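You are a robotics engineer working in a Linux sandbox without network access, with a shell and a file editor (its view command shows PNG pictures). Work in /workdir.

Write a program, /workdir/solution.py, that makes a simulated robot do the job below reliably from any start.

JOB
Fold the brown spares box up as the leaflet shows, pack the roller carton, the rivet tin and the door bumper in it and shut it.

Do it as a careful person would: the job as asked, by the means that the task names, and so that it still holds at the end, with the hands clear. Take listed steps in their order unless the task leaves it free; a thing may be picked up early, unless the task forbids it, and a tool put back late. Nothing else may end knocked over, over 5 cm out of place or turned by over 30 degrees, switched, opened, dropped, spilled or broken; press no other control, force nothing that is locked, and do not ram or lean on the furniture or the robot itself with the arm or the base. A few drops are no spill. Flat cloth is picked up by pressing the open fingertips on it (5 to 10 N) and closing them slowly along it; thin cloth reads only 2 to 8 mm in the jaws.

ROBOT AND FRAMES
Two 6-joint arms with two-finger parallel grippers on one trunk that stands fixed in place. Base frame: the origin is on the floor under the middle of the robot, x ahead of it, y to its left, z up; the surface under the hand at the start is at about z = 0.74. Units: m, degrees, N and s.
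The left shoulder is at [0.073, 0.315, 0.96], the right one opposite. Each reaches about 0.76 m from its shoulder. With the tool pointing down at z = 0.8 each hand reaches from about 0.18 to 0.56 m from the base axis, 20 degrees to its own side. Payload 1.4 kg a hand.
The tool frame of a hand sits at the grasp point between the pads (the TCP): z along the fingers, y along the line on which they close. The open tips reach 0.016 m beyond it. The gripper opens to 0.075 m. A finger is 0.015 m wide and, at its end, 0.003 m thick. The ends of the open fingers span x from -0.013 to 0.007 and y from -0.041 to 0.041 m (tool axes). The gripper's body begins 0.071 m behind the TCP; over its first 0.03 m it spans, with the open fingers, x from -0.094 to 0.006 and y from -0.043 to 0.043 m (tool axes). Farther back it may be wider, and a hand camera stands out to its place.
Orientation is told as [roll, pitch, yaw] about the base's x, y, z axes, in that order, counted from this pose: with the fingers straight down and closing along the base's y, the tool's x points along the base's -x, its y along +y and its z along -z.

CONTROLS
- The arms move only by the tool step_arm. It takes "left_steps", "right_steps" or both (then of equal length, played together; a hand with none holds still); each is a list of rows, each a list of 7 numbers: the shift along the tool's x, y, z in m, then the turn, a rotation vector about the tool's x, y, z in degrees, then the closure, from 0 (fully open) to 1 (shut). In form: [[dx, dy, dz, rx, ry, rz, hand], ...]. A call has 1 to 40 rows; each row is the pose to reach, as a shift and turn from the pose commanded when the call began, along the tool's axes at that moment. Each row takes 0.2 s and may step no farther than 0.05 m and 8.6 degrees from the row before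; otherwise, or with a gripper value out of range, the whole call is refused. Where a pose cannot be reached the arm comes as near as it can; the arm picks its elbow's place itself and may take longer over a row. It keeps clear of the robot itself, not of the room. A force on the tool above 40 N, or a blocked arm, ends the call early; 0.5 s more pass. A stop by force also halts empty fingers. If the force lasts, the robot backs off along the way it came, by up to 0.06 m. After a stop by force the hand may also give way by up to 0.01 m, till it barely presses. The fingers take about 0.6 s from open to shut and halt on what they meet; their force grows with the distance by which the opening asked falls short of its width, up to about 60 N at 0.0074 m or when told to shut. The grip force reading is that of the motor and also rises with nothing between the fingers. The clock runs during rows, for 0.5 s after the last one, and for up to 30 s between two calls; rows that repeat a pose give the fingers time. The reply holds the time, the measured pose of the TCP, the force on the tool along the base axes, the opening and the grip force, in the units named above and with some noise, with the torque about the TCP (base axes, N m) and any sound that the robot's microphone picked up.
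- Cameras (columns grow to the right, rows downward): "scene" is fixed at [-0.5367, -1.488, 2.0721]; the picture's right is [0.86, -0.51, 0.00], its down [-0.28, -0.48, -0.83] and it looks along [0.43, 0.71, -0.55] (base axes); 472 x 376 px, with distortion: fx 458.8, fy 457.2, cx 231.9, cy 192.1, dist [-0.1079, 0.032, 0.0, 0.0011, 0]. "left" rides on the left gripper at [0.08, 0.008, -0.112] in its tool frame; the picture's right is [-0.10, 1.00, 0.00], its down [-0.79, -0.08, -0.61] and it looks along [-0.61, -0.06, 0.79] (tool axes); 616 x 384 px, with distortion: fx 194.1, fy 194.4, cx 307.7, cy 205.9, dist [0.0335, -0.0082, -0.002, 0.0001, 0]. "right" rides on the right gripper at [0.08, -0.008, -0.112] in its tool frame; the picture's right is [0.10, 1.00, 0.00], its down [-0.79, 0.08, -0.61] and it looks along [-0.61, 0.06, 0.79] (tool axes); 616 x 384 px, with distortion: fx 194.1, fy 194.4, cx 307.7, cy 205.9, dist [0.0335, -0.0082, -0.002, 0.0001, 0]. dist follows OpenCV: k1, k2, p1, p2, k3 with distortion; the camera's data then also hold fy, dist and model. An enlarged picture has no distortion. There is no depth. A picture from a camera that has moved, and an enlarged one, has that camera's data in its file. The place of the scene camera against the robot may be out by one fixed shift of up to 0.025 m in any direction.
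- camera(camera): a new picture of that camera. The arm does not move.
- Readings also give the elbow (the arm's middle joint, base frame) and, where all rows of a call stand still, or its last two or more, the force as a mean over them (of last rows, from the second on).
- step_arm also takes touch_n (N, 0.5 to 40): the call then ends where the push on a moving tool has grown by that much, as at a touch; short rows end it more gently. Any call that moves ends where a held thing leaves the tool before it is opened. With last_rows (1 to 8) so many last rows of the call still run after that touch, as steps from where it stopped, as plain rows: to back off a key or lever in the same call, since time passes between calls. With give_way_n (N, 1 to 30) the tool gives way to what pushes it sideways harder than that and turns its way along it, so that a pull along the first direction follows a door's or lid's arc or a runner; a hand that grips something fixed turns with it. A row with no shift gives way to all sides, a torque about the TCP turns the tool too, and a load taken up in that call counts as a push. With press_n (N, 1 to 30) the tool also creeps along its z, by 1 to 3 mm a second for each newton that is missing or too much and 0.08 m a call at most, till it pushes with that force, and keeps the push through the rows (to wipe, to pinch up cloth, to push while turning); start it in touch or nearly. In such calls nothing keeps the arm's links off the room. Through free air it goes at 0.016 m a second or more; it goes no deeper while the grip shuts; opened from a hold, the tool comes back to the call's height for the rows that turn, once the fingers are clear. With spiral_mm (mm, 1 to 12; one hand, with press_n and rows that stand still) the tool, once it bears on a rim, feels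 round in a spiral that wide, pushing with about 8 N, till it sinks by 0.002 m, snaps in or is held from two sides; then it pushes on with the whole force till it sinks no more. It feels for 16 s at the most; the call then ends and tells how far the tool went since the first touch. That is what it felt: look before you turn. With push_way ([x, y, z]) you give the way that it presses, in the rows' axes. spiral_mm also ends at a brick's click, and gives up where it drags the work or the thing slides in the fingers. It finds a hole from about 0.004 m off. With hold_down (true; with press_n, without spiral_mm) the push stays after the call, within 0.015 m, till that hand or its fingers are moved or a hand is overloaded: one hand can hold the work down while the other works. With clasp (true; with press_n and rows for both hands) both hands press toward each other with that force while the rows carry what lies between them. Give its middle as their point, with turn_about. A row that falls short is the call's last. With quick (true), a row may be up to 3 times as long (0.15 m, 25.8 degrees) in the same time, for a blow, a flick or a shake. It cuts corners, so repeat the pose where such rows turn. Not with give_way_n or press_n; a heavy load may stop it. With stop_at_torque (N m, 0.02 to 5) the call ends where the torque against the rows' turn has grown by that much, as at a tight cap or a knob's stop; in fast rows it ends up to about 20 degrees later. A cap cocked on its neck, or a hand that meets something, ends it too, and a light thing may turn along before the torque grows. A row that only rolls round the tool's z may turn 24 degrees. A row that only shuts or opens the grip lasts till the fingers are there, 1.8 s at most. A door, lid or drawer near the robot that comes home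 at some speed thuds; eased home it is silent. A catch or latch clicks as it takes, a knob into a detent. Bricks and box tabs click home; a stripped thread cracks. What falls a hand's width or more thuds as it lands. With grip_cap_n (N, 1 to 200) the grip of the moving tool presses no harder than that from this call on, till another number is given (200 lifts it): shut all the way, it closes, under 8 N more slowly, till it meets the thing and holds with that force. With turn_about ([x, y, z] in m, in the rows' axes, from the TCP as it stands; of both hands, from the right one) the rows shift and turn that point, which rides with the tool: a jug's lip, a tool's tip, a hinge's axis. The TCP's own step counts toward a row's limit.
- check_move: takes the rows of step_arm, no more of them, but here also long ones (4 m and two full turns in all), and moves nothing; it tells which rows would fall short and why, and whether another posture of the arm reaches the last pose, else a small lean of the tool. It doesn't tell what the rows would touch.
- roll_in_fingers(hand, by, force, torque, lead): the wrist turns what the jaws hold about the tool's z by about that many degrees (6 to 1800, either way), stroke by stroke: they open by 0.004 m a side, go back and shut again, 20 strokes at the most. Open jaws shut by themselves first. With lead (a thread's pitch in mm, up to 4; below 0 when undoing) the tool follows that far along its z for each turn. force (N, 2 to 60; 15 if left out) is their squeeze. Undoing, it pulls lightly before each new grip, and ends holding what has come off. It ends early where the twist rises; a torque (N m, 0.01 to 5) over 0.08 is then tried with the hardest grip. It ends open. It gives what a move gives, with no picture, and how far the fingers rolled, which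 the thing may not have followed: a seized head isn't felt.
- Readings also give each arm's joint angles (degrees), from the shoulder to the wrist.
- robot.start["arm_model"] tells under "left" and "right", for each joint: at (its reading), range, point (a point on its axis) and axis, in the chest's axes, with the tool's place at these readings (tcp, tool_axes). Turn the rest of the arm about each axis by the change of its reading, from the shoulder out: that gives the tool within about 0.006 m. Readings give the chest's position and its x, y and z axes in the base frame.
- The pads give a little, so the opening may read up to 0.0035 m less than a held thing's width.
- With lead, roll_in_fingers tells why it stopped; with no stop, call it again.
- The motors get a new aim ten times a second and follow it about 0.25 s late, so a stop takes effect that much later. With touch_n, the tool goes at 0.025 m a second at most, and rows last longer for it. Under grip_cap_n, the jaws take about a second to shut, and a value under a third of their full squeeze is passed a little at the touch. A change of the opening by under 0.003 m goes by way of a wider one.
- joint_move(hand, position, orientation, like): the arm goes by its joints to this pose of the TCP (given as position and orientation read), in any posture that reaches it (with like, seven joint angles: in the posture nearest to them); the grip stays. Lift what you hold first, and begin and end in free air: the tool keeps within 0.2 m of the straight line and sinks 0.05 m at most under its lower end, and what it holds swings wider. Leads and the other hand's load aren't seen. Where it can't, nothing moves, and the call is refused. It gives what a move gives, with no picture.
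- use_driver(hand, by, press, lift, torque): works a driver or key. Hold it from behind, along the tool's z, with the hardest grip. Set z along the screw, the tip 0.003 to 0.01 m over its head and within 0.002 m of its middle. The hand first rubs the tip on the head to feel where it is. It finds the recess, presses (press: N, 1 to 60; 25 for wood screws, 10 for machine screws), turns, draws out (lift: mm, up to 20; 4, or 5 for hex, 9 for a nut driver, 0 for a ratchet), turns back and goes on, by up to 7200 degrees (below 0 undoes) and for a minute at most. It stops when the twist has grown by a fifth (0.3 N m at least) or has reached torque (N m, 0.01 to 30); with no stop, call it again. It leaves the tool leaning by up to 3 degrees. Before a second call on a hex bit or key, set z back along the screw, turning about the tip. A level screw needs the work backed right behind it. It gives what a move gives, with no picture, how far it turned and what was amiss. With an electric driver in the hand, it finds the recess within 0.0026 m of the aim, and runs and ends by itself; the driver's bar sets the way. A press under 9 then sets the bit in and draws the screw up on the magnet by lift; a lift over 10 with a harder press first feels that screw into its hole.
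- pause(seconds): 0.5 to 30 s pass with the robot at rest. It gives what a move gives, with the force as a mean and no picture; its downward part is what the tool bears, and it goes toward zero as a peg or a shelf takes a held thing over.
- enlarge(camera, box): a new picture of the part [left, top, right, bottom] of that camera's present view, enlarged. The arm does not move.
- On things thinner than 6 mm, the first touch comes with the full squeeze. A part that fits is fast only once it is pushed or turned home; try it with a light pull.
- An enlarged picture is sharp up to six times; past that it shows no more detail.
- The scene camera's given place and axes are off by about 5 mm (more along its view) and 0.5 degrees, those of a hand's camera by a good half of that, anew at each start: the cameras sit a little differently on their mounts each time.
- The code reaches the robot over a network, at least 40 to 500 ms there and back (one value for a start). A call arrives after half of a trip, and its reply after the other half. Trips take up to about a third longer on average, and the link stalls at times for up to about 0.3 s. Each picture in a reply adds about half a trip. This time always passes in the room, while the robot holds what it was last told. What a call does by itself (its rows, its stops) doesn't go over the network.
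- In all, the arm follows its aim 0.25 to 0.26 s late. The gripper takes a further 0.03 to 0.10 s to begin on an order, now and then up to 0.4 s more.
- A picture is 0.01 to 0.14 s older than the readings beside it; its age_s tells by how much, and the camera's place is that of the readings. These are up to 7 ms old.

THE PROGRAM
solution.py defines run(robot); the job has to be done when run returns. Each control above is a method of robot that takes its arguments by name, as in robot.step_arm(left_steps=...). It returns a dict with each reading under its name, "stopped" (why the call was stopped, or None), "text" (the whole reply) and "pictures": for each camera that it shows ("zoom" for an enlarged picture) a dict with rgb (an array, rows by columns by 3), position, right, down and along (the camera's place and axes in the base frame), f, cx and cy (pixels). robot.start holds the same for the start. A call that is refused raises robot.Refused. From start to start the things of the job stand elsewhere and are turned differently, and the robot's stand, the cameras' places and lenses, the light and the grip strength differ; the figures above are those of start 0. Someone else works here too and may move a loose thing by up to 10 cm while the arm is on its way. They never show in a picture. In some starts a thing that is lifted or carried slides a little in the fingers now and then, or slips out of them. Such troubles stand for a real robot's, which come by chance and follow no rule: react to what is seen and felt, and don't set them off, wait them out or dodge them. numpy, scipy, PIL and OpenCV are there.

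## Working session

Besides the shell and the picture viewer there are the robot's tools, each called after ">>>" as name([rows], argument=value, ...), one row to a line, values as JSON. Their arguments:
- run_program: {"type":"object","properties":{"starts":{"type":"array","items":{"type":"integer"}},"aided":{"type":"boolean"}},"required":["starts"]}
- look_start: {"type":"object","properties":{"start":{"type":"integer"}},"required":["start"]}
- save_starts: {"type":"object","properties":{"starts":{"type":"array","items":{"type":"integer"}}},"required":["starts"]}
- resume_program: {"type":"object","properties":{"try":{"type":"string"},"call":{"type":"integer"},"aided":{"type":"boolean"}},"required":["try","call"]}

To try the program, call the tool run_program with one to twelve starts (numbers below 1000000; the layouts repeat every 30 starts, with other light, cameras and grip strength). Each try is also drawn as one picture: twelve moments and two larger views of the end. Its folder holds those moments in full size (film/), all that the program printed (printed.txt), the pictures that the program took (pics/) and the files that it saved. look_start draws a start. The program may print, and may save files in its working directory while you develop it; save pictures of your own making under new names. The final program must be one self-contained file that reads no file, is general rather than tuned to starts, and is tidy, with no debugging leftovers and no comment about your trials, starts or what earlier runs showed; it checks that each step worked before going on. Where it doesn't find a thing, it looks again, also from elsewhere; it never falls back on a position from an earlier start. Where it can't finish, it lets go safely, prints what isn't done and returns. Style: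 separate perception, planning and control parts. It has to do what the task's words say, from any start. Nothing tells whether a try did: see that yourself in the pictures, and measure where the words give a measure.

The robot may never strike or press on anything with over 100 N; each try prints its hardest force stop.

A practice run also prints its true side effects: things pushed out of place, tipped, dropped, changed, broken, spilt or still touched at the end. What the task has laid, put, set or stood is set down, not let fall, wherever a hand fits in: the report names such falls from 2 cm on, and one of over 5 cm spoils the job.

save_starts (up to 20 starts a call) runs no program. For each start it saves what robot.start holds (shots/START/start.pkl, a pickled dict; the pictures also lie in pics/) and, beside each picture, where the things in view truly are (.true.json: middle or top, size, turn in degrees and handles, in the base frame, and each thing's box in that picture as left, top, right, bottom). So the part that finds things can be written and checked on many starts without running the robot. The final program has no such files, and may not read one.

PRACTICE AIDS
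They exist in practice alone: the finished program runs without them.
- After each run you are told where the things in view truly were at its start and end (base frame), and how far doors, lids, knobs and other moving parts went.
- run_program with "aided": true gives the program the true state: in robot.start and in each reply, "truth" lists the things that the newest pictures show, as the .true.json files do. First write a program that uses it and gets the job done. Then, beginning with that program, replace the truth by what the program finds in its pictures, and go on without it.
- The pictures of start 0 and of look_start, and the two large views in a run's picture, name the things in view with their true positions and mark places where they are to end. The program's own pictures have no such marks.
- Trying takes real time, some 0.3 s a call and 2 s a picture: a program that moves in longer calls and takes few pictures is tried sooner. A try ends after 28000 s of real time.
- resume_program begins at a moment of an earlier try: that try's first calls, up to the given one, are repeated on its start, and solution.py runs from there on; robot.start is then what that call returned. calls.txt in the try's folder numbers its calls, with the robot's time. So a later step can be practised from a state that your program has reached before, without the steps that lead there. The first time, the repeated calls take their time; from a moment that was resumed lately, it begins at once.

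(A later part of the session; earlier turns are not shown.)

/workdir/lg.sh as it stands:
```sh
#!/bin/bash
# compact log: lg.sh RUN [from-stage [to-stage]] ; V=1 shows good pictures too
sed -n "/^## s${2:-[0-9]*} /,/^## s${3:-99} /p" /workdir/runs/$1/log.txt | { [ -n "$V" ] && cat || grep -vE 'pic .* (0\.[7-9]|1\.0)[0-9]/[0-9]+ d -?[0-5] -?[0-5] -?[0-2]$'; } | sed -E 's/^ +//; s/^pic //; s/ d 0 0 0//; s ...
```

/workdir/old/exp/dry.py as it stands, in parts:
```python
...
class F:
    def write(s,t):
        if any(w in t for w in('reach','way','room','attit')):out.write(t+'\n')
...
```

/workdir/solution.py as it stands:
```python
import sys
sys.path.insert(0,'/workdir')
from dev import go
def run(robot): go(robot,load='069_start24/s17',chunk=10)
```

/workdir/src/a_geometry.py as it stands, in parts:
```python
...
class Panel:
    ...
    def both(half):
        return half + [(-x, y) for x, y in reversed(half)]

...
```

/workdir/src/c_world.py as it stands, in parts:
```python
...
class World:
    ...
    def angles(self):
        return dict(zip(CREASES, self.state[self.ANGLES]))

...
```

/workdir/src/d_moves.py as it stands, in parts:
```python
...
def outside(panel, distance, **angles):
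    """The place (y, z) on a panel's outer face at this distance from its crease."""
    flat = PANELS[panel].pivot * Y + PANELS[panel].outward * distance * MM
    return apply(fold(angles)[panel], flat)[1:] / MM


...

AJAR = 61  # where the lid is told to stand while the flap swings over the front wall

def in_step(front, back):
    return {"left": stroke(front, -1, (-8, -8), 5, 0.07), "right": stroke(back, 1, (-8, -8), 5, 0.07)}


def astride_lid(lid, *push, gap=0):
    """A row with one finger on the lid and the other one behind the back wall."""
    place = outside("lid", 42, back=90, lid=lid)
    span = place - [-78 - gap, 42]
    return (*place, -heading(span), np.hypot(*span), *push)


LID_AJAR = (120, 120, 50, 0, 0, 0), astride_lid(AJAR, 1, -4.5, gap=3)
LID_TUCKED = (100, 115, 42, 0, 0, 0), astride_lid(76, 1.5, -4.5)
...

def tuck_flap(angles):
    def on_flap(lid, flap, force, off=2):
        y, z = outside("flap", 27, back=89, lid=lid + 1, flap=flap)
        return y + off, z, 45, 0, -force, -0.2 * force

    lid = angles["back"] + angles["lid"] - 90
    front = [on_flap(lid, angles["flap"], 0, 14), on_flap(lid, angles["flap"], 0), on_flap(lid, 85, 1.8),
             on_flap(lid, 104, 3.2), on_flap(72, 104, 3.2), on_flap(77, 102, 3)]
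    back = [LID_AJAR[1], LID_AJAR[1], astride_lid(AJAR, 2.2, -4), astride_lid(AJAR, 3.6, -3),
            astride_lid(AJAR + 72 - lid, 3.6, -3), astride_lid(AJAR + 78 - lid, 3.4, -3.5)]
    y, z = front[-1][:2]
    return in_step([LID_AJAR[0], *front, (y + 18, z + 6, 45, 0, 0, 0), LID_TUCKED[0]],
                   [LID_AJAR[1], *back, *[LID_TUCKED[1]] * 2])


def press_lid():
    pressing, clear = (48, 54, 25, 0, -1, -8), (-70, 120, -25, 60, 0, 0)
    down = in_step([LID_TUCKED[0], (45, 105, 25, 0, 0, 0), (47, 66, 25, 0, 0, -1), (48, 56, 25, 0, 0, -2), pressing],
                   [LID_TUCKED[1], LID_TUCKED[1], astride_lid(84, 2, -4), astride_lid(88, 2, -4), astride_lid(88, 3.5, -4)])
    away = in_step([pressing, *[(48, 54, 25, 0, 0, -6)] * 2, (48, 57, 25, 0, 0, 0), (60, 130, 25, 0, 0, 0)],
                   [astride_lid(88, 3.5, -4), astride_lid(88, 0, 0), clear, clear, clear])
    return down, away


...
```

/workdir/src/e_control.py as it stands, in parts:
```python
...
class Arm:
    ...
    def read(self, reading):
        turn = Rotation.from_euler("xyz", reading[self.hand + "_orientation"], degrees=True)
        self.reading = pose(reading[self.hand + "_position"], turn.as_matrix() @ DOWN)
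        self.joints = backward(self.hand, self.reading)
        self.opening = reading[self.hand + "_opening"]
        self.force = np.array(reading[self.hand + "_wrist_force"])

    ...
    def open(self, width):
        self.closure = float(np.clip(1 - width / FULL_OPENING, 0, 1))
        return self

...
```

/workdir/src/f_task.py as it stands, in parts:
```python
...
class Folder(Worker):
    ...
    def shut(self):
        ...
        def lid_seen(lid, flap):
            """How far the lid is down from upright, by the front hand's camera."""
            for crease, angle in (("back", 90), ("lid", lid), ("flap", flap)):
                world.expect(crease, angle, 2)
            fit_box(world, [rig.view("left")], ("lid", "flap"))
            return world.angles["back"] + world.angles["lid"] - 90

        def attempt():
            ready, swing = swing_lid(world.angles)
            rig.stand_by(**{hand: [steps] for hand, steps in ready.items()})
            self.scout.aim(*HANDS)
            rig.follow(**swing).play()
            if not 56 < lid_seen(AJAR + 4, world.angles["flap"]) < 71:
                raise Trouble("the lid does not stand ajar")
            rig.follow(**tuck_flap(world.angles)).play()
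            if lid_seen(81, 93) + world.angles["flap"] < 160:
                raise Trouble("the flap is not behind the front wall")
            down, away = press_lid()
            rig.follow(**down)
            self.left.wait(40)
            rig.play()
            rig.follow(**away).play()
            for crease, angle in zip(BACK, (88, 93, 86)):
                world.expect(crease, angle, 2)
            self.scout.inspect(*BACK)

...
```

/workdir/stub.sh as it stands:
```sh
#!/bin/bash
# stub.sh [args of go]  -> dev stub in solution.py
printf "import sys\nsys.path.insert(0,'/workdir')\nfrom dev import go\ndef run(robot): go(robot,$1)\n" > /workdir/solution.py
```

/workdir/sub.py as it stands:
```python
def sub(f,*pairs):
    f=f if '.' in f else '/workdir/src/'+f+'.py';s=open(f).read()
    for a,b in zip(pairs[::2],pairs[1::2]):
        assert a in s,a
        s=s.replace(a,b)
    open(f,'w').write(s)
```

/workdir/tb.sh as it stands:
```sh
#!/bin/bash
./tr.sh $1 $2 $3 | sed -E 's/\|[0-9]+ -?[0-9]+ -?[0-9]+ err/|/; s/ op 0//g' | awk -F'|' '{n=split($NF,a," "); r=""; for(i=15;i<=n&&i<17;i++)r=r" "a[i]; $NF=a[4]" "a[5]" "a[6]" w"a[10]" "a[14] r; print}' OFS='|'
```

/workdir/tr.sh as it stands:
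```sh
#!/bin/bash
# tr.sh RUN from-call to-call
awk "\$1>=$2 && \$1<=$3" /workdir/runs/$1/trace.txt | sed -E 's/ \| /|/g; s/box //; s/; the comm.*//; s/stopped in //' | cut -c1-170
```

```bash
cd /workdir && ./tb.sh 070_start24 0 1000 | head -70; ls runs/070_start24 runs/070_start24/views | head -40
```

```text
306 l 0 -35 86 ln 0| 2 0 0.2|44 13 60 w91 86
307 l 1 125 80 ln 45| 2 0 0.2|44 13 60 w91 86
308 r -35 -370 227 ln 1| 2 0 0.2|44 13 60 w91 86
309 r 2 -160 104 ln -55| 2 0 0.3|44 13 60 w91 86
310 r 1 -161 79 ln -55| 2 0 0.3|44 13 60 w91 86
313 l 1 82 43 ln 45|r 1 -141 77 ln -55| 2 2 0.1|46 13 60 w91 86
314 l 1 78 44 ln 45|r 1 -71 74 op 45 ln -45| 2 0 -0.1|90 33 60 w91 86
315 l 2 78 43 ln 45|r 1 -61 54 op 54 ln -40| 2 0 -0.2|90 67 60 w91 87
316 l 2 121 118 ln 50|r 2 -60 54 op 54 ln -40| 2 0 -0.1|90 68 60 w91 87
318 l 2 78 102 ln 45|r 2 -60 53 op 54 ln -40| 2 0 -0.2|90 68 60 w91 87
319 l 2 62 89 ln 45|r 1 -60 53 op 51 ln -42| 2 -1 -0.2|87 74 85 w91 87
320 l 2 61 86 ln 50|r 0 -59 56 op 49 ln -33| 2 0 0.1|86 76 84 w91 87
321 l 0 100 113 ln 42|r 1 -55 52 op 49 ln -31| 2 0 0.1|90 78 67 w91 88
323 l -4 129 188 op 15 ln 42| 2 1 -0.1|90 79 67 w91 88
324 r -1 -84 129 op 64 ln -30| 2 -4 0.5|64 53 67 w91 86
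325 l -62 254 244 op 75 ln 0| 2 -4 0.6|64 53 67 w91 86
326 r -54 -407 244 op 75 ln 0| 2 -4 0.5|64 46 67 w91 86
329 l -30 97 233 op 75 ln 0| 2 -4 0.5|64 46 67 w91 86
330 r -29 -247 232 op 75 ln 0| 2 -4 0.5|64 46 67 w91 86
333 l -42 222 222 op 75 ln 2| 1 -1 -0.1|50 46 67 w91 86
334 r -35 -374 227 op 75 ln 1| 0 -1 -0.1|50 46 67 w91 86
runs/070_start24:
calls.txt
film
film.png
log.txt
pics
printed.txt
s17.pkl
solution.py
texts.txt
trace.txt
views

runs/070_start24/views:
311.pkl
312.pkl
317.pkl
322.pkl
327.pkl
328.pkl
331.pkl
332.pkl
fit317.pkl
fit322.pkl
fit332.pkl
```

```bash
cd /workdir
python - <<'E'
from sub import sub
s=open('src/d_moves.py').read()
a=s.index('def tuck_flap'); b=s.index('def press_lid')
new='''def tuck_flap(angles):
    """The finger comes down along the lid's own arc, sticks to the flap and then steers both."""
    def on_flap(lid, flap, force):
        y, z = outside("flap", 33, back=89, lid=lid + 1, flap=flap)
        return y + 1, z, 45, 0, force * cos(lid + flap), -force * sin(lid + flap)

    rest = angles["flap"]
    front = [on_flap(50, rest, 0), on_flap(59, rest + 3, 0), on_flap(65, rest + 14, 1), on_flap(66, 92, 2.2),
             on_flap(66, 108, 3.2), on_flap(71, 105, 3.2), on_flap(75, 101, 3)]
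    back = [LID_AJAR[1], LID_AJAR[1], astride_lid(AJAR + 2, 1.5, -4), astride_lid(AJAR + 5, 3, -3.5),
            astride_lid(AJAR + 7, 4, -3.5), astride_lid(68, 4, -3.5), astride_lid(76, 3.8, -4)]
    y, z = front[-1][:2]
    return in_step([LID_AJAR[0], *front, (y + 18, z + 8, 45, 0, 0, 0), LID_TUCKED[0]],
                   [LID_AJAR[1], *back, *[LID_TUCKED[1]] * 2])


'''
open('src/d_moves.py','w').write(s[:a]+new+s[b:])
sub('d_moves','AJAR = 61 ','AJAR = 55 ','LID_AJAR = (120, 120, 50, 0, 0, 0)','LID_AJAR = (115, 140, 45, 0, 0, 0)')
sub('f_task','if not 56 < lid_seen(AJAR + 4,','if not 52 < lid_seen(AJAR + 6,')
E
./stub.sh "load='069_start24/s17',chunk=5"
```

```text
(no output)
```

>>> resume_program(try="069_start24", call=305, aided=true)

```text
start 24: the program ran to its end; ended at 962 s after 53 calls; force stops 0; side effects: none; picture: runs/071_start24/film.png
truly, at the start (base frame, m): brown spares box middle [0.443, 0.001, 0.741], turned -176.0 degrees; roller carton middle [0.434, 0.289, 0.751], turned -118.0 degrees; brown spares box inside top [0.443, 0.0, 0.743], turned -176.0 degrees; rivet tin middle [0.554, 0.323, 0.75], turned -109.0 degrees; door bumper middle [0.408, -0.417, 0.75], turned 85.0 degrees; brown spares box right front ear middle [0.319, 0.096, 0.741], turned to -0.0 degrees (shut 90.0, open 0.0); brown spares box wall top middle [0.435, 0.134, 0.741], turned to -0.0 degrees (shut 90.0, open 0.0); brown spares box inner wall middle [0.433, 0.164, 0.741], turned to -0.0 degrees (shut 90.0, open 0.0); brown spares box front wall middle [0.437, 0.104, 0.741], turned to -0.0 degrees (shut 90.0, open 0.0); brown spares box right side middle [0.325, -0.006, 0.741], turned to 0.0 degrees (shut 90.0, open 0.0);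 brown spares box right back ear middle [0.332, -0.109, 0.741], turned to 0.0 degrees (shut 90.0, open 0.0); brown spares box right lid wing middle [0.35, -0.21, 0.741], turned to 0.0 degrees (shut 90.0, open 0.0); brown spares box back wall middle [0.45, -0.102, 0.741], turned to -0.0 degrees (shut 90.0, open 0.0); brown spares box left front ear middle [0.554, 0.111, 0.741], turned to -0.0 degrees (shut 90.0, open 0.0); brown spares box lid middle [0.457, -0.2, 0.741], turned to 0.0 degrees (shut 90.0, open 0.0); brown spares box left side middle [0.561, 0.009, 0.741], turned to 0.0 degrees (shut 90.0, open 0.0)
truly, at the end (base frame, m): brown spares box middle [0.37, 0.073, 0.741], turned 180.0 degrees; brown spares box wall top middle [0.371, 0.146, 0.795], turned to 80.9 degrees (shut 90.0, open 0.0); brown spares box front wall middle [0.371, 0.149, 0.768], turned to 89.5 degrees (shut 90.0, open 0.0); brown spares box inner wall middle [0.371, 0.142, 0.769], turned to 98.2 degrees (shut 90.0, open 0.0); brown spares box lid flap middle [0.371, 0.138, 0.767], turned to 85.2 degrees (shut 90.0, open 0.0); brown spares box lid middle [0.37, 0.066, 0.792], turned to 94.6 degrees (shut 90.0, open 0.0); brown spares box right side middle [0.278, 0.073, 0.768], turned to 89.7 degrees (shut 90.0, open 0.0); brown spares box right lid wing middle [0.282, 0.069, 0.771], turned to 88.1 degrees (shut 90.0, open 0.0); brown spares box left side middle [0.462, 0.072, 0.768], turned to 89.7 degrees (shut 90.0, open 0.0); brown spares box right back ear middle [0.307, 0.0, 0.768], turned to 89.5 degrees (shut 90.0, open 0.0); brown spares box back wall middle [0.369, -0.005, 0.768], turned to 87.7 degrees (shut 90.0, open 0.0); strike plunger middle [0.375, -0.645, 0.745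], turned -87.0 degrees
truly, parts that move: brown spares box right front ear turns from 90 (shut) to 0 (open) degrees: -0 at the start, -0 to 89.6 on the way, 89.6 at the end; brown spares box wall top turns from 90 (shut) to 0 (open) degrees: -0 at the start, -0 to 80.9 on the way, 80.9 at the end; brown spares box inner wall turns from 90 (shut) to 0 (open) degrees: -0 at the start, -0 to 98.3 on the way, 98.2 at the end; brown spares box front wall turns from 90 (shut) to 0 (open) degrees: -0 at the start, -0 to 89.9 on the way, 89.5 at the end; brown spares box right side turns from 90 (shut) to 0 (open) degrees: 0 at the start, 0 to 89.7 on the way, 89.7 at the end; brown spares box right back ear turns from 90 (shut) to 0 (open) degrees: 0 at the start, 0 to 91.2 on the way, 89.5 at the end; brown spares box right lid wing turns from 90 (shut) to 0 (open) degrees: 0 at the start, 0 to 88.1 on the way, 88.1 at the end; brown spares box back wall turns from 90 (shut) to 0 (open) degrees: -0 at the start, -0 to 90.5 on the way, 87.7 at the end
finished 943.0 front=89/90 top=76/81 inner=101/98 back=91/88 lid=87/95 flap=77/85 side+=87/90 front ear+=82/90 back ear+=86/90 wing+=89/91 side-=87/90 front ear-=85/90 back ear-=86/90 wing-=83/88
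```

```bash
cd /workdir && ./tb.sh 071_start24 0 1000 | tail -38; ./lg.sh 071_start24
```

```text
317 l 1 80 43 ln 45|r 2 -100 88 op 15 ln -48| 3 1 0.2|74 15 60 w91 86
318 l 1 78 43 ln 45|r 1 -72 73 op 44 ln -45| 3 0 0.4|90 32 60 w91 86
319 l 1 78 43 ln 45|r 2 -66 65 op 50 ln -42| 2 0 0.0|90 49 60 w91 86
320 l 1 79 43 ln 45|r 3 -62 57 op 54 ln -44| 3 0 0.1|90 60 60 w91 87
321 l 2 125 54 ln 50|r 4 -62 56 op 54 ln -44| 3 0 0.1|90 62 60 w91 87
322 l 1 120 95 ln 48|r 4 -62 56 op 54 ln -45| 3 0 0.1|90 62 60 w91 87
323 l 2 115 140 ln 45|r 4 -62 56 op 54 ln -45| 3 0 0.1|90 62 60 w91 87
325 l 3 64 138 ln 45|r 2 -64 55 op 54 ln -44| 2 -1 -1.1|90 62 60 w91 87
326 l 4 74 114 ln 45|r 2 -64 55 op 54 ln -44| 2 -1 -1.1|90 62 60 w91 87
327 l 3 76 93 ln 45|r 0 -63 53 op 52 ln -45| 2 -1 -1.1|90 67 67 w91 87
328 l 1 67 82 ln 45|r -1 -63 52 op 52 ln -43| 2 -1 -1.2|90 68 90 w91 87
329 l 1 58 80 ln 45|r -1 -62 53 op 52 ln -41| 2 -1 -1.1|90 68 109 w91 87
330 l 1 58 70 ln 45|r 0 -58 54 op 50 ln -37| 2 -2 -0.9|88 74 109 w91 87
331 l 1 61 59 ln 45|r 0 -56 54 op 49 ln -31| 2 -2 -0.8|89 78 106 w91 88
332 l 2 81 66 ln 45|r 1 -57 53 op 49 ln -31| 2 -2 -0.8|89 78 96 w91 88
333 l 3 96 115 ln 42|r 0 -57 53 op 49 ln -31| 2 -2 -0.7|89 79 96 w91 88
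335 l 2 43 104 ln 25|r 0 -57 53 op 49 ln -31| 2 -2 -0.8|89 79 96 w91 88
336 l 0 45 64 ln 25|r 0 -57 49 op 48 ln -24| 2 -3 -0.7|88 88 91 w91 88
337 l -1 46 53 ln 24|r 0 -56 47 op 47 ln -21| 2 -4 -0.9|88 93 87 w91 88
338 l -1 47 50 ln 24|r -1 -55 46 op 47 ln -21| 2 -4 -0.9|89 94 86 w91 88
339 l -1 47 50 ln 24| 2 -4 -0.9|89 94 86 w91 88
340 l -1 47 50 ln 24| 2 -4 -0.9|89 94 86 w91 88
341 l -1 47 50 ln 24| 2 -4 -0.9|89 94 86 w91 88
342 l -1 47 50 ln 24| 2 -4 -0.9|89 94 86 w91 88
343 l -1 46 50 ln 24| 2 -4 -0.9|89 94 86 w91 88
344 l -1 46 50 ln 24| 2 -4 -0.9|89 94 86 w91 88
345 l -1 46 50 ln 24| 2 -4 -0.9|89 94 86 w91 88
346 l -1 46 50 ln 24| 2 -4 -0.9|89 94 86 w91 88
347 l -1 46 51 ln 25|r 0 -57 47 op 47 ln -20| 2 -4 -0.9|89 94 86 w91 88
348 l -1 46 51 ln 25|r 1 -82 77 op 54 ln -22| 2 -4 -0.9|89 94 86 w91 88
349 l -1 46 51 ln 25|r 4 -101 107 op 60 ln -25| 2 -4 -0.9|89 94 86 w91 88
350 l 0 45 55 ln 25|r 3 -101 107 op 60 ln -25| 2 -4 -0.9|88 95 85 w91 88
351 l 1 49 92 ln 25|r 3 -101 107 op 60 ln -25| 2 -4 -0.9|88 95 85 w91 88
352 l 3 56 127 ln 25|r 3 -101 107 op 60 ln -25| 2 -4 -0.9|88 95 85 w91 88
355 l -27 195 202 op 75 ln 5| 3 -2 0.1|88 95 85 w91 88
356 l -40 221 221 op 75 ln 2| 3 -2 0.1|88 95 85 w91 88
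357 r 7 -279 172 op 75 ln -7| 3 -2 0.1|88 95 85 w91 88
358 r -32 -374 225 op 75 ln 1| 3 -2 0.1|88 95 85 w91 88
## s17 call 305;# shutting lid 305 t857;313 l 0.68/195 d -2 0 -1;box 370 69 -0 err 2 -1 -1.1 lid=64/62 flap=57/60 front ear+=82/90;334 l 0.54/67 d 1 -3 0;fit False box 370 71 -1 err 2 -2 -0.7 lid=81/79 flap=93/96 front ear+=82/90;353 l 0.65/126 d 3 -2 0;354 r 0.58/118 d 0 1 0;box 370 73 -1 err 3 -2 0.1 back=91/88 lid=87/95 flap=77/85 front ear+=82/90 wing-=83/88;
```

View /workdir/runs/071_start24/film.png

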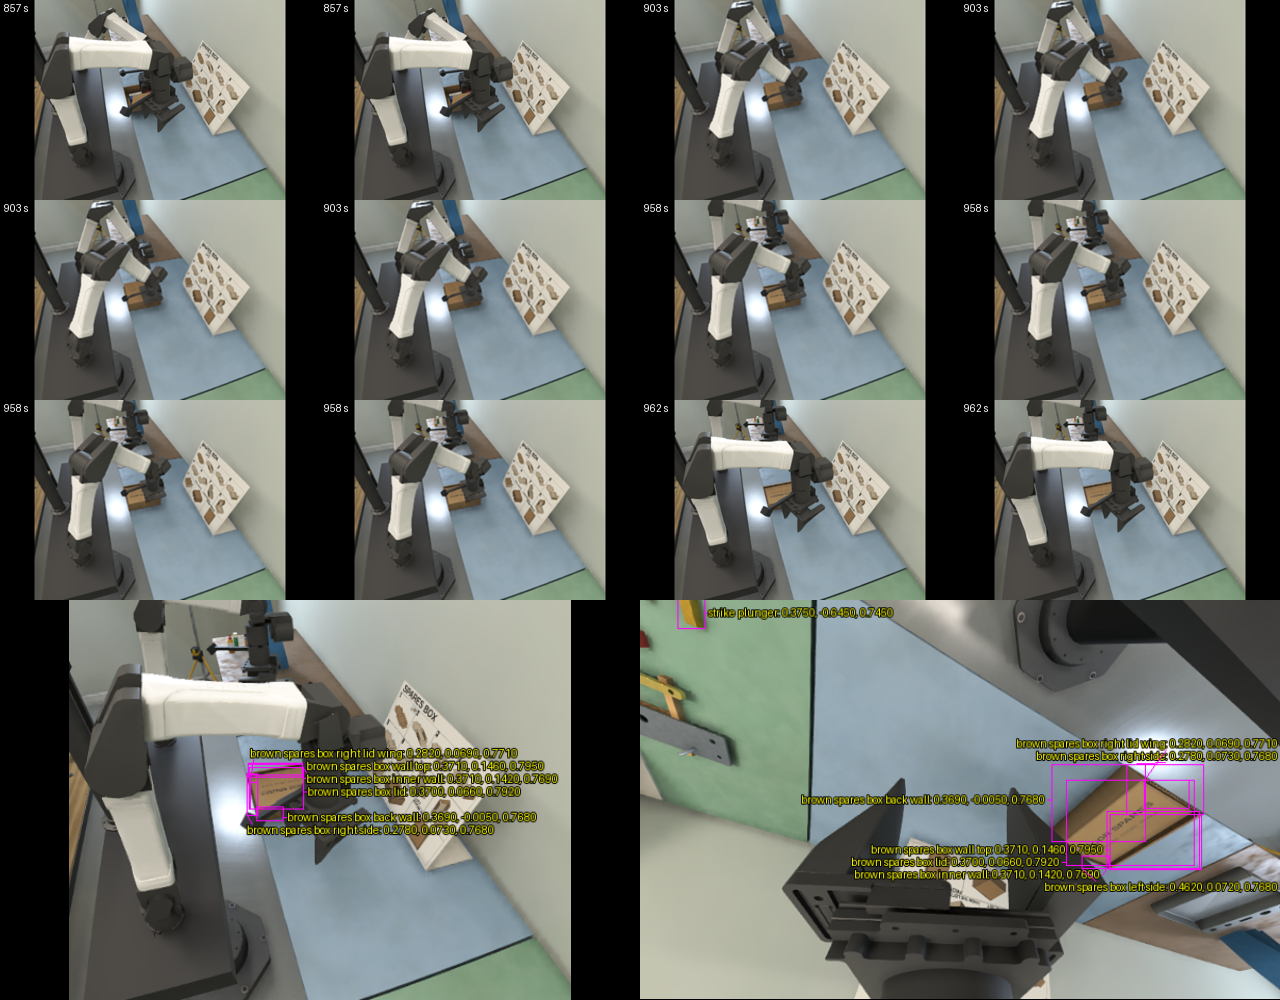

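```bash
cd /workdir && cat src/c_vision.py src/c_world.py
```

```text
from b_arm import *  # build: drop
from scipy.optimize import least_squares

# ======================================================================================
# Perception
# ======================================================================================


class View:
    """A hand camera's picture with its lens, and each arm's joint angles and opening."""

    def __init__(self, picture, hand, arms):
        self.hand, self.arms, self.joints = hand, arms, arms[hand][0]
        self.rgb = cv2.GaussianBlur(np.asarray(picture["rgb"], np.float32), (0, 0), 0.7)
        self.size = np.array(self.rgb.shape[1::-1])
        self.focal = np.array([picture["f"], picture.get("fy", picture["f"])], float)
        self.centre = np.array([picture["cx"], picture["cy"]], float)
        self.dist = np.asarray(picture.get("dist", np.zeros(5)), float)
        u, _, v = np.linalg.svd(np.array([picture["right"], picture["down"], picture["along"]]).T)
        self.told = pose(picture["position"], u @ v)

    def project(self, local):
        """Pixels of points that are given in the camera's frame."""
        depth = np.maximum(local[..., 2], 1e-4)
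        x, y = local[..., 0] / depth, local[..., 1] / depth
        k1, k2, p1, p2, k3 = self.dist
        r2 = np.minimum(x * x + y * y, 4.0)
        gain = 1 + r2 * (k1 + r2 * (k2 + r2 * k3))
        bent = np.stack([x * gain + 2 * p1 * x * y + p2 * (r2 + 2 * x * x),
                         y * gain + 2 * p2 * x * y + p1 * (r2 + 2 * y * y)], -1)
        return bent * self.focal + self.centre

    def rays(self, pixels):
        """Directions in the camera's frame, of depth 1."""
        rays = np.concatenate([(pixels - self.centre) / self.focal, pixels[..., :1] * 0 + 1], -1)
        for _ in range(5):
            rays[..., :2] += (pixels - self.project(rays)) / self.focal
        return rays

    def shows(self, local, border=3):
        pixels = self.project(local)
        ahead = np.hypot(local[..., 0], local[..., 1]) < 2 * local[..., 2]
        return ahead & (pixels > border).all(-1) & (pixels < self.size - 1 - border).all(-1)

    def colours(self, pixels):
        pixels = np.clip(pixels, -10, 5000).astype(np.float32)
        return cv2.remap(self.rgb, pixels[..., 0], pixels[..., 1], cv2.INTER_LINEAR,
                         borderMode=cv2.BORDER_REPLICATE)

    def across(self, local, along, outward):
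        """Pixels of edge points and the edges' outward normals in the picture."""
        pixels = self.project(local)
        normal = unit(self.project(local + along * MM) - pixels)[:, ::-1] * [1, -1]
        side = ((self.project(local + outward * MM) - pixels) * normal).sum(1, keepdims=True)
        return pixels, np.where(side < 0, -normal, normal)


def warmth(colours):
    return (colours[..., 0] - colours[..., 2]) / (colours.sum(-1) + 30)


def redness(colours):
    return (colours[..., 0] - colours[..., 1]) / (colours.sum(-1) + 30)


def brownness(colours):
    """1 for the board's colour, 0 for grey, white, blue and red."""
    return np.clip((warmth(colours) - 0.04) / 0.08, 0, 1) * (redness(colours) < 0.2)


def table_colour(colours):
    """The middle one of the pale blue colours."""
    pale_blue = colours[np.abs(warmth(colours) + 0.09) < 0.045]
    return np.median(pale_blue if len(pale_blue) > 200 else colours.reshape(-1, 3), axis=0)


def hidden_by(balls, eye, targets, margin):
    ways, offsets = targets - eye, balls[:, :3] - eye
    lengths = np.linalg.norm(ways, axis=1, keepdims=True)
    ahead = ways / lengths @ offsets.T
    aside = (offsets ** 2).sum(1) - ahead ** 2
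    return ((aside < (balls[:, 3] + margin) ** 2) & (ahead > 0) & (ahead < lengths)).any(1)


class Canvas:
    """A view without lens distortion, on which shapes are laid to see how well they fit."""

    def __init__(self, view, camera, arms):
        self.view, self.camera, self.back = view, camera, inverse(camera)
        pixels = np.stack(np.meshgrid(*map(np.arange, view.size)), -1)
        self.rays = np.dstack([(pixels - view.centre) / view.focal, np.ones(pixels.shape[:2])])
        self.rgb = view.colours(view.project(self.rays))
        coarse = self.rays[2::4, 2::4]
        hidden = hidden_by(arms, camera[:3, 3], apply(camera, coarse.reshape(-1, 3)), 4 * MM)
        hidden = cv2.resize(hidden.reshape(coarse.shape[:2]).astype(np.float32), tuple(view.size))
        self.open = view.shows(self.rays) & (hidden == 0)
        self.light = self.rgb.mean(-1) / table_colour(self.rgb[self.open]).mean()

    def pixels(self, local):
        return local[:, :2] / np.maximum(local[:, 2:], 1e-4) * self.view.focal + self.view.centre

    def cover(self, solids):
        """The pixels that these convex solids, each given by its corners, would take up."""
        mask = np.zeros(self.open.shape, np.uint8)
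        for corners in solids:
            local = apply(self.back, corners)
            ahead, behind = local[local[:, 2] > 0.01], local[local[:, 2] <= 0.01, None]
            if len(ahead):
                share = (ahead[:, 2:] - 0.01) / (ahead - behind)[..., 2:]
                local = np.vstack([ahead, *(ahead + (behind - ahead) * share)])
                hull = cv2.convexHull(np.round(self.pixels(local) * 16).astype(np.int32))
                cv2.fillConvexPoly(mask, hull, 1, shift=4)
        return mask

    def total(self, evidence, solids):
        mask = self.cover(solids)
        return cv2.mean(evidence, mask)[0] * cv2.countNonZero(mask)

    def on_level(self, pixel, height):
        """Where the ray through a pixel meets a level plane."""
        way = self.camera[:3, :3] @ self.rays[int(pixel[1]), int(pixel[0])]
        return self.camera[:3, 3] + way * (height - self.camera[2, 3]) / min(way[2], -1e-3)


def climb(score, start, strides, halvings=4):
    """The nearest peak of a score, as its height and its place."""
    place, best = np.array(start, float), score(np.array(start, float))
    for moves in (np.diag(strides) / 2 ** k for k in range(halvings + 1)):
        for _ in range(30):
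            tries = place + np.vstack([moves, -moves])
            scores = [score(there) for there in tries]
            if max(scores) <= best:
                break
            place, best = tries[np.argmax(scores)], max(scores)
    return best, place


def _finger_outline():
    edges = [((6, 41.3, 12), (6, 45.0, -9), Y), ((6, 48.7, -19), (6, 62.3, -52), Y),
             ((-12, 37.9, 9), (-40, 39.5, -22), -Y), ((6, 38.5, 15.55), (6, 38.9, 15.55), Z)]
    rows = [np.array([mm(*a) + (mm(*b) - mm(*a)) * share, unit(mm(*b) - mm(*a)), out]) * [1, s, 1]
            for s in (1, -1) for a, b, out in edges
            for share in np.linspace(0, 1, 4 if out is Z else 10)]
    return np.transpose(rows, (1, 0, 2))


def find_mount(view, told):
    """The camera's true frame on the hand, from the outline of the open fingers."""
    points, along, outward = _finger_outline()

    def mount(x):
        return pose(x[:3] * MM) @ told @ pose(rotation=rot(x[3:]))

    x = np.zeros(6)
    for reach in (12, 6, 3, 3):
        back = inverse(mount(x))
        turn = back[:3, :3].T
        pixels, normal = view.across(apply(back, points), along @ turn, outward @ turn)
        steps = np.arange(-reach - 1, reach + 1.01, 0.25)
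        light = view.colours(pixels[:, None] + normal[:, None] * steps[:, None]).mean(-1)
        rise = light[:, 8:] - light[:, :-8]
        found = pixels + normal * steps[rise.argmax(1) + 4, None]
        normal = normal * (rise.max(1) > 10)[:, None]

        def misfit(x):
            gaps = ((view.project(apply(inverse(mount(x)), points)) - found) * normal).sum(1)
            return np.r_[gaps / 0.4, x[:3] / 4, x[3:] / 0.25]

        result = least_squares(misfit, x, loss="soft_l1")
        x = result.x
    agreeing = (np.abs(result.fun[:len(points)]) < 1.5) & normal.any(1)
    return mount(x), agreeing.mean()
from c_vision import *  # build: drop
import itertools


def _edge_samples():
    """Points along the cut edges of the flat blank: panel number, place, outward direction."""
    owners, places, outwards = [], [], []
    for number, panel in enumerate(PANELS.values()):
        for a, b in zip(panel.outline, np.roll(panel.outline, -1, 0)):
            count = int(np.linalg.norm(b - a) / (4 * MM))
            outward = unit(b - a)[::-1] * [1, -1]
            for point in np.linspace(a, b, count + 1)[1:-1]:
                beyond = np.array([point + outward * 0.5 * MM])
                if not any(inside_outline(other.outline, beyond)[0] for other in PANELS.values()):
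                    owners.append(number)
                    places.append([*point, BOARD / 2])
                    outwards.append([*outward, 0])
    return np.array(owners), np.array(places), np.array(outwards)


def _hangs_on(name, crease):
    return name is not None and (name == crease or _hangs_on(PANELS[name].parent, crease))


EDGE_OWNER, EDGE_PLACE, EDGE_OUTWARD = _edge_samples()
HANGS_ON = np.array([[_hangs_on(name, crease) for crease in CREASES] for name in PANELS])


def raised(name, frame):
    return apply(frame, PANEL_BLOCKS[list(PANELS).index(name)])[:, 2].max() > 7 * MM


class Edges:
    """The cut edges of the box that a picture should show, and where it does show them."""

    def __init__(self, view, camera, box, angles, balls):
        frames = fold(angles)
        stack = np.array([box @ frames[name] for name in PANELS])[EDGE_OWNER]
        middle = np.einsum("nij,nj->ni", stack[:, :3, :3], EDGE_PLACE) + stack[:, :3, 3]
        outward = np.einsum("nij,nj->ni", stack[:, :3, :3], EDGE_OUTWARD)
        eye, back = camera[:3, 3], inverse(camera)
        face = stack[:, :3, 2] * np.sign(((eye - middle) * stack[:, :3, 2]).sum(1))[:, None]
        rim_shows = ((eye - middle) * outward).sum(1) > 0
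        points = middle + face * BOARD * np.where(rim_shows, 0.2, 0.5)[:, None]
        pixels, normal = view.across(apply(back, points), np.cross(face, outward) @ camera[:3, :3],
                                     outward @ camera[:3, :3])

        def hit(offset):
            rays = apply(camera, view.rays(pixels + normal * offset) * apply(back, points)[:, 2:])
            return first_hit(frames, apply(inverse(box), eye), apply(inverse(box), rays))

        keep = view.shows(apply(back, points), 6) & ~hidden_by(balls, eye, points, 2 * MM)
        keep &= (np.abs(hit(-3) - 1) < 0.1) & np.isinf(hit(2.5)) & np.isinf(hit(5))
        self.owner = EDGE_OWNER[keep]
        self.points, self.pixels, self.normal = points[keep], pixels[keep], normal[keep]
        self.view, self.back = view, back
        self.flat = np.einsum("nji,nj->ni", stack[keep, :3, :3], self.points - stack[keep, :3, 3])

    def search(self, reach):
        """How far outward each edge really is (px), or nan."""
        steps = np.arange(-reach - 3, reach + 3.01, 0.5)
        colours = self.view.colours(self.pixels[:, None] + self.normal[:, None] * steps[:, None])
        brown, warm = brownness(colours), colours[..., 0] - colours[..., 2]
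        drop = (brown[:, :-12] - brown[:, 12:] > 0.5) * (warm[:, 4:-8] - warm[:, 8:-4])
        best = (drop * (1 - 0.4 * np.abs(steps[6:-6]) / reach)).argmax(1).clip(1, drop.shape[1] - 2)
        a, b, c = (drop[np.arange(len(best)), best + k] for k in (-1, 0, 1))
        offset = steps[best + 6] + np.clip(0.25 * (a - c) / np.minimum(a - 2 * b + c, -1e-3), -1, 1)
        return np.where((b > 8) & (a > 0) & (c > 0), offset, np.nan)

    def gradient(self):
        """Pixels outward for each metre that a point moves along the base's axes."""
        moved = self.view.project(apply(self.back, self.points[:, None] + np.eye(3) * 1e-4))
        return ((moved - self.pixels[:, None]) * self.normal[:, None]).sum(-1) / 1e-4


class World:
    """What is known: the arms' errors, the box's pose and its creases, with their covariance."""

    ERRORS = {"left": slice(0, 17), "right": slice(23, 40)}
    SLACK = {"left": slice(17, 23), "right": slice(40, 46)}
    BOX, ANGLES = slice(46, 52), slice(52, 66)
    SLACK_SPREAD = np.array([0.1, 0.08, 0.1, 0.2, 0.2, 0.3])

    def __init__(self, things):
        self.state = np.zeros(66)
        spread = np.full(66, 0.3)
        for hand in HANDS:
            self.state[self.ERRORS[hand]] = ERROR_MEAN
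            spread[self.ERRORS[hand]], spread[self.SLACK[hand]] = ERROR_SPREAD, self.SLACK_SPREAD
        spread[self.BOX] = 50, 50, 0.2, 0.1, 0.1, 10
        self.covariance = np.diag(spread ** 2)
        self.mount, self.seen_from = {}, {}
        self.room, self.things = None, things

    # ---- reading the state

    @property
    def box(self):
        x, y, z, roll, pitch, yaw = self.state[self.BOX]
        return pose(mm(x, y, z) + Z * TABLE_Z, rot([roll, pitch, 0]) @ rot(Z * yaw))

    @property
    def angles(self):
        return dict(zip(CREASES, self.state[self.ANGLES]))

    def doubt(self, crease):
        return np.sqrt(np.diag(self.covariance)[self.ANGLES][CREASES.index(crease)])

    def tool(self, hand, joints):
        return true_pose(hand, joints + self.state[self.SLACK[hand]], self.state[self.ERRORS[hand]])

    def camera(self, view):
        return self.tool(view.hand, view.joints) @ self.mount[view.hand]

    def canvas(self, view):
        return Canvas(view, self.camera(view), self.arms_in(view))

    def joints_for(self, hand, tool):
        joints = backward(hand, tool)
        for _ in range(3):
            joints = backward(hand, tool @ inverse(self.tool(hand, joints)) @ forward(hand, joints))
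        return joints

    def others(self, thing=None):
        return [other for other in self.things if other is not thing and other.frame is not None]

    def ground(self, place):
        """The height of what lies flat at this place: the table, or board on it."""
        local = apply(inverse(self.box), place)[None, :2]
        covered = any(inside_outline(PANELS[name].outline, local)[0]
                      for name, frame in fold(self.angles).items() if not raised(name, frame))
        return TABLE_Z + BOARD * covered

    # ---- what the hands have done

    def place_box(self, frame):
        self.state[self.BOX] = *(frame[:2, 3] / MM), 0, 0, 0, heading(frame[:, 0])

    def loosen_box(self, shift, turn):
        self.covariance[self.BOX, self.BOX] += np.diag([shift / MM, shift / MM, 0, 0, 0, turn]) ** 2

    def expect(self, crease, angle, spread):
        index = self.ANGLES.start + CREASES.index(crease)
        self.covariance[index] = self.covariance[:, index] = 0
        self.state[index], self.covariance[index, index] = angle, spread ** 2

    def forget_slack(self, hand, joints):
        moved = np.abs(joints - self.seen_from.get(hand, joints)).max()
        kept, part = 0.9 * np.exp(-moved / 15), self.SLACK[hand]
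        self.state[part] *= kept
        self.covariance[part] *= kept
        self.covariance[:, part] *= kept
        self.covariance[part, part] += np.diag(self.SLACK_SPREAD ** 2) * (1 - kept ** 2)
        self.seen_from[hand] = joints

    # ---- what the cameras show

    def observe(self, view, guess=None):
        """Fit the state to a picture. Gives the share of the expected edges that it shows, if any are."""
        self.forget_slack(view.hand, view.joints)
        prior, firmness = self.state.copy(), np.linalg.inv(self.covariance)
        twists = self._camera_twists(view)
        reach = agreeing = None
        for turn in range(8):
            camera = self.camera(view)
            edges = Edges(view, camera, self.box, self.angles, self.arms_in(view))
            if len(edges.points) < 15:
                break
            slopes = self._slopes(edges, camera, twists)
            if reach is None:
                reach = np.clip(3 * np.sqrt((slopes @ self.covariance * slopes).sum(1).max()), 6, 24)
            if guess is not None and turn < 2:
                moved = apply(guess @ inverse(self.box), edges.points)
                offsets = ((view.project(moved) - edges.pixels) * edges.normal).sum(1)
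                weights = np.full(len(offsets), 0.05)
            else:
                offsets = edges.search(reach)
                agreeing = (np.abs(offsets) < 1).mean()
                weights = np.nan_to_num(1 / (1 + (offsets / max(reach / 5, 0.6)) ** 2))
                reach = max(3, round(reach * 0.6))
            information = firmness + slopes.T * weights @ slopes
            pull = slopes.T @ np.nan_to_num(weights * offsets) + firmness @ (prior - self.state)
            self.state += np.linalg.solve(information, pull)
        self.last = edges, (offsets if agreeing is not None else [])  # build: drop
        if agreeing is None or agreeing < 0.4:
            self.state = prior
        else:
            self.covariance = np.linalg.inv(information)
        return agreeing

    def arms_in(self, view):
        """The parts of the arms that may hide something from this camera."""
        parts = []
        for hand, (joints, opening) in view.arms.items():
            other = hand != view.hand
            parts += [hand_balls(self.tool(hand, joints), opening, camera=other)]
            parts += [arm_balls(hand, joints)] * other
        return np.vstack(parts)

    def _camera_twists(self, view):
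        """Shift and turn (radians) of the camera for each unit of the state."""
        twists, camera = np.zeros((len(self.state), 6)), self.camera(view)
        for index in range(self.ERRORS[view.hand].start, self.SLACK[view.hand].stop):
            self.state[index] += 0.01
            moved = self.camera(view)
            self.state[index] -= 0.01
            twists[index] = *(moved - camera)[:3, 3], *np.radians(rotvec(moved @ inverse(camera)))
        return twists / 0.01

    def _slopes(self, edges, camera, twists):
        """Pixels that each edge point moves outward for each unit of the state."""
        gradient, box = edges.gradient(), self.box

        def moments(point):
            return np.cross(edges.points - point, gradient)

        slopes = -np.hstack([gradient, moments(camera[:3, 3])]) @ twists.T
        slopes[:, self.BOX] = np.hstack([gradient * MM, np.radians(moments(box[:3, 3]))])
        frames = fold(self.angles)
        for k, crease in enumerate(CREASES):
            frame, panel = box @ frames[crease], PANELS[crease]
            turning = np.radians(moments(apply(frame, panel.pivot)) @ frame[:3, :3] @ panel.axis)
            slopes[:, self.ANGLES.start + k] = turning * HANGS_ON[edges.owner, k]
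        return slopes


class Chart:
    """A picture laid out on a level plane, as seen from above. Rows run along x, columns along y."""

    def __init__(self, view, camera, corner, size, cell, height=TABLE_Z):
        self.corner, self.cell = np.asarray(corner, float), cell
        cells = np.stack(np.indices(np.round(np.array(size) / cell).astype(int)), -1)
        self.places = np.dstack([self.corner + cells * cell, np.full(cells.shape[:2], height)])
        local = apply(inverse(camera), self.places)
        self.seen = view.shows(local)
        self.rgb = view.colours(view.project(local))


def find_blank(view, camera):
    """Where the flat blank lies if the camera is where it seems to be, and how well it fits."""
    chart = Chart(view, camera, (-0.25, -0.9), (1.3, 1.8), 5 * MM)
    light = chart.rgb.mean(-1)
    telling = chart.seen & (light > 0.55 * np.median(light[chart.seen]))
    evidence = ((2 * brownness(chart.rgb) - 1) * telling).astype(np.float32)
    half, best = 72, (0.0, None)
    for yaw in range(-180, 180, 4):
        shape = np.zeros((2 * half + 1,) * 2, np.float32)
        for panel in PANELS.values():
            corners = panel.outline @ rot(Z * yaw)[:2, :2].T / chart.cell + half
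            cv2.fillPoly(shape, [np.round(corners[:, ::-1]).astype(np.int32)], 1.0)
        template = 2 * shape - cv2.dilate(shape, np.ones((13, 13), np.uint8))
        fit = cv2.matchTemplate(evidence, template / np.abs(template).sum(), cv2.TM_CCORR)
        row, column = np.unravel_index(fit.argmax(), fit.shape)
        if fit.max() > best[0]:
            best = fit.max(), pose(chart.places[row + half, column + half], rot(Z * yaw))
    return best


PANEL_CORNERS = {name: np.array([[x, y, z] for x, y in panel.outline for z in (MM / 2, BOARD - MM / 2)])
                 for name, panel in PANELS.items()}


class BoxMatch:
    """Tells how well a box of any pose and folding would explain a view."""

    def __init__(self, canvas):
        self.canvas = canvas
        self.board = ((2 * brownness(canvas.rgb) - 1) * canvas.open).astype(np.float32)
        down, right = np.gradient(np.log(canvas.rgb + 20), axis=(0, 1))
        products = np.dstack([(a * b).mean(-1) for a in (right, down) for b in (right, down)])
        self.contrast = cv2.GaussianBlur(products, (0, 0), 1.5).reshape(*canvas.open.shape, 2, 2)

    def area(self, box, angles):
        """The board-coloured pixels that the box would cover, less the others."""
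        frames = fold(angles)
        return self.canvas.total(self.board, [apply(box @ frames[name], corners)
                                              for name, corners in PANEL_CORNERS.items()])

    def rims(self, box, angles):
        """The pixels along the cut edges in sight that show a line, less the others."""
        frames, canvas = fold(angles), self.canvas
        stack = np.array([frames[name] for name in PANELS])[EDGE_OWNER]
        points = np.einsum("nij,nj->ni", stack[:, :3, :3], EDGE_PLACE) + stack[:, :3, 3]
        along = np.einsum("nij,nj->ni", stack[:, :3, :3], np.cross(EDGE_OUTWARD, Z)) * 2 * MM
        keep = first_hit(frames, apply(inverse(box), canvas.camera[:3, 3]), points) > 0.99
        keep &= canvas.view.shows(apply(canvas.back @ box, points))
        a, b = (canvas.pixels(apply(canvas.back @ box, (points + s * along)[keep])) for s in (-1, 1))
        columns, rows = np.clip(np.round((a + b) / 2), 0, canvas.view.size - 1).astype(int).T
        normal = unit(b - a)[:, ::-1] * [1, -1]
        strength = np.sqrt(np.einsum("ni,nij,nj->n", normal, self.contrast[rows, columns], normal) + 1e-9)
        drawn = np.zeros_like(self.board)
        for start, end, value in zip(a.round(), b.round(), np.minimum(strength / 0.05, 1) - 0.5):
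            cv2.line(drawn, tuple(map(int, start)), tuple(map(int, end)), float(value), 4)
        return drawn[canvas.open].sum()

    def score(self, box, angles):
        return self.area(box, angles) + 2.5 * self.rims(box, angles)


def search_pose(world, matches, spread):
    """Put the box where it covers most of the board in these views, starting out this far apart."""
    def placed(x):
        return world.box @ pose([*x[:2], 0], rot(Z * x[2]))

    def area(x):
        return sum(match.area(placed(x), angles) for match in matches)

    angles = world.angles
    starts = {(x * spread, y * spread, 0.0) for x in (-1, 0, 1) for y in (-1, 0, 1)}
    peaks = [climb(area, start, (8 * MM, 8 * MM, 4), 3) for start in starts]
    world.place_box(placed(max(peaks, key=lambda peak: peak[0])[1]))


def search_angles(world, matches, creases):
    """Set these creases to the angles that best explain the views."""
    def score(values):
        angles = {**expected, **dict(zip(creases, values))}
        surprise = np.minimum(np.abs(values - start), 30).sum()
        return sum(match.score(box, angles) for match in matches) - 3 * surprise

    if not creases:
        return
    box, expected = world.box, world.angles
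    start = np.array([expected[crease] for crease in creases])
    grid = itertools.product(range(0, 111, (3, 8, 14)[len(creases) - 1]), repeat=len(creases))
    likeliest = sorted(map(np.array, grid), key=score)[-3:]
    peaks = [climb(score, values, [4.0] * len(creases), 2) for values in [start] + likeliest]
    for crease, angle in zip(creases, max(peaks, key=lambda peak: peak[0])[1]):
        world.expect(crease, angle, 3)


def fit_blank(world, views):
    """Find the flat blank. Tells whether both hands have seen it."""
    finds = sorted([(*find_blank(view, world.camera(view)), world.camera(view), view) for view in views],
                   key=lambda find: -find[0])
    finds, hands = [find for find in finds if find[0] > 0.4], set()
    for _, blank, camera, view in finds:
        if not hands:
            world.place_box(blank)
        if (world.observe(view, inverse(camera) @ blank) or 0) > 0.5:
            hands.add(view.hand)
    return len(hands) == 2


def fit_box(world, views, creases, spread=0.0):
    """Find the box near where it was, and the angles of these creases. Tells whether that worked."""
    matches = [BoxMatch(world.canvas(view)) for view in views]
    before = world.state.copy(), world.covariance.copy()
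    if spread:
        search_pose(world, matches, spread)
    search_angles(world, matches, creases)
    search_pose(world, matches, 0.0)
    search_angles(world, matches, creases)
    world.loosen_box(5 * MM, 2)
    if max([world.observe(view) or 0 for view in views], default=0) > 0.55:
        return True
    world.state, world.covariance = before
    return False
```

```bash
cd /workdir && ./lg.sh 069_start3 0 3 | cut -c1-1500; cat t_thing.py
```

```text
## s0 call 0;0 l 0.93/315 d -16 -4 -2;0 r 0.98/284 d 10 2 -1;roller carton 372 371 ov 0.87 sh 0.91* err -3 -3 -1;rivet tin 466 379 ov 0.82 sh 0.82 err 0 -2 0;door bumper 355 -352 ov 0.88 sh 0.88 err -4 4 2;box 413 33 -19 err -2 -1 -0.3 ;roller carton 372 372 ov 0.87 sh 0.91* err -3 -2 -1;rivet tin 467 376 ov 0.92 sh 0.92 err 1 -5 0;door bumper 356 -357 ov 0.85 sh 0.85 err -3 -1 0;room 205 735 580 -460 490 -290 170;gauge [-1.8  0.1  0. ] [ 0.   0.  -0.3]
s1 call 38;# moving door bumper aside 38 t69;!! moving door bumper aside: door bumper is not where it was;box 413 33 -19 err 0 0 0.1 ;roller carton 371 371 ov 0.87 sh 0.90* err -4 -3 -1;rivet tin 466 377 ov 0.91 sh 0.91 err 0 -4 0;door bumper 360 -355 ov 0.85 sh 0.85 err 1 1 0;# moving door bumper aside 50 t99;!! moving door bumper aside: door bumper is not where it was;box 413 33 -19 err 0 1 0.1 ;roller carton 371 372 ov 0.87 sh 0.91* err -4 -2 -1;rivet tin 465 378 ov 0.92 sh 0.87 err -1 -3 0;door bumper 360 -355 ov 0.84 sh 0.84 err 1 1 -2;# moving door bumper aside 62 t133;!! moving door bumper aside: door bumper is not where it was;box 413 33 -19 err 0 0 0.1 ;roller carton 372 372 ov 0.86 sh 0.91* err -3 -2 -1;rivet tin 467 378 ov 0.92 sh 0.92 err 1 -3 0;door bumper 360 -354 ov 0.85 sh 0.85 err 1 2 0;!! STOPPED at 1 clear room for folding moving door bumper aside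;
"""t_thing.py INDEX run:n ... -> crops around the true thing, with mask"""
from dev import *
from PIL import Image
k=int(sys.argv[1]);out=[]
for a in sys.argv[2:]:
    run,n=a.split(':');v,T,A,things,g,w=load_view(run,n);w.observe(v);th=things_to_pack()[k];c=w.canvas(v);t=things[th.name]
    u=v.project(apply(c.back@g,[t['centre']]))[0].astype(int);raw=np.asarray(Image.open(v.file).convert('RGB'));m=th.coloured(c)[0]&c.open
    crop=lambda im:cv2.resize(np.pad(im,((60,60),(60,60),(0,0)))[u[1]:u[1]+120,u[0]:u[0]+120],(240,240))
    out.append(np.vstack([crop(raw),crop(np.dstack([m*255,c.open*90,np.clip(c.light*200,0,255)]).astype(np.uint8))]))
    print(a,t.get('size'),v.rgb[u[1],u[0]],c.light[u[1],u[0]].round(2),[(round(s.overlap,2),ints((s.frame[:2,3]-apply(g,t['centre'])[:2])*1000),ints(s.size*1000)) for s in sightings(w,c,th)])
Image.fromarray(np.hstack(out)).save('pics/thing.png')
```

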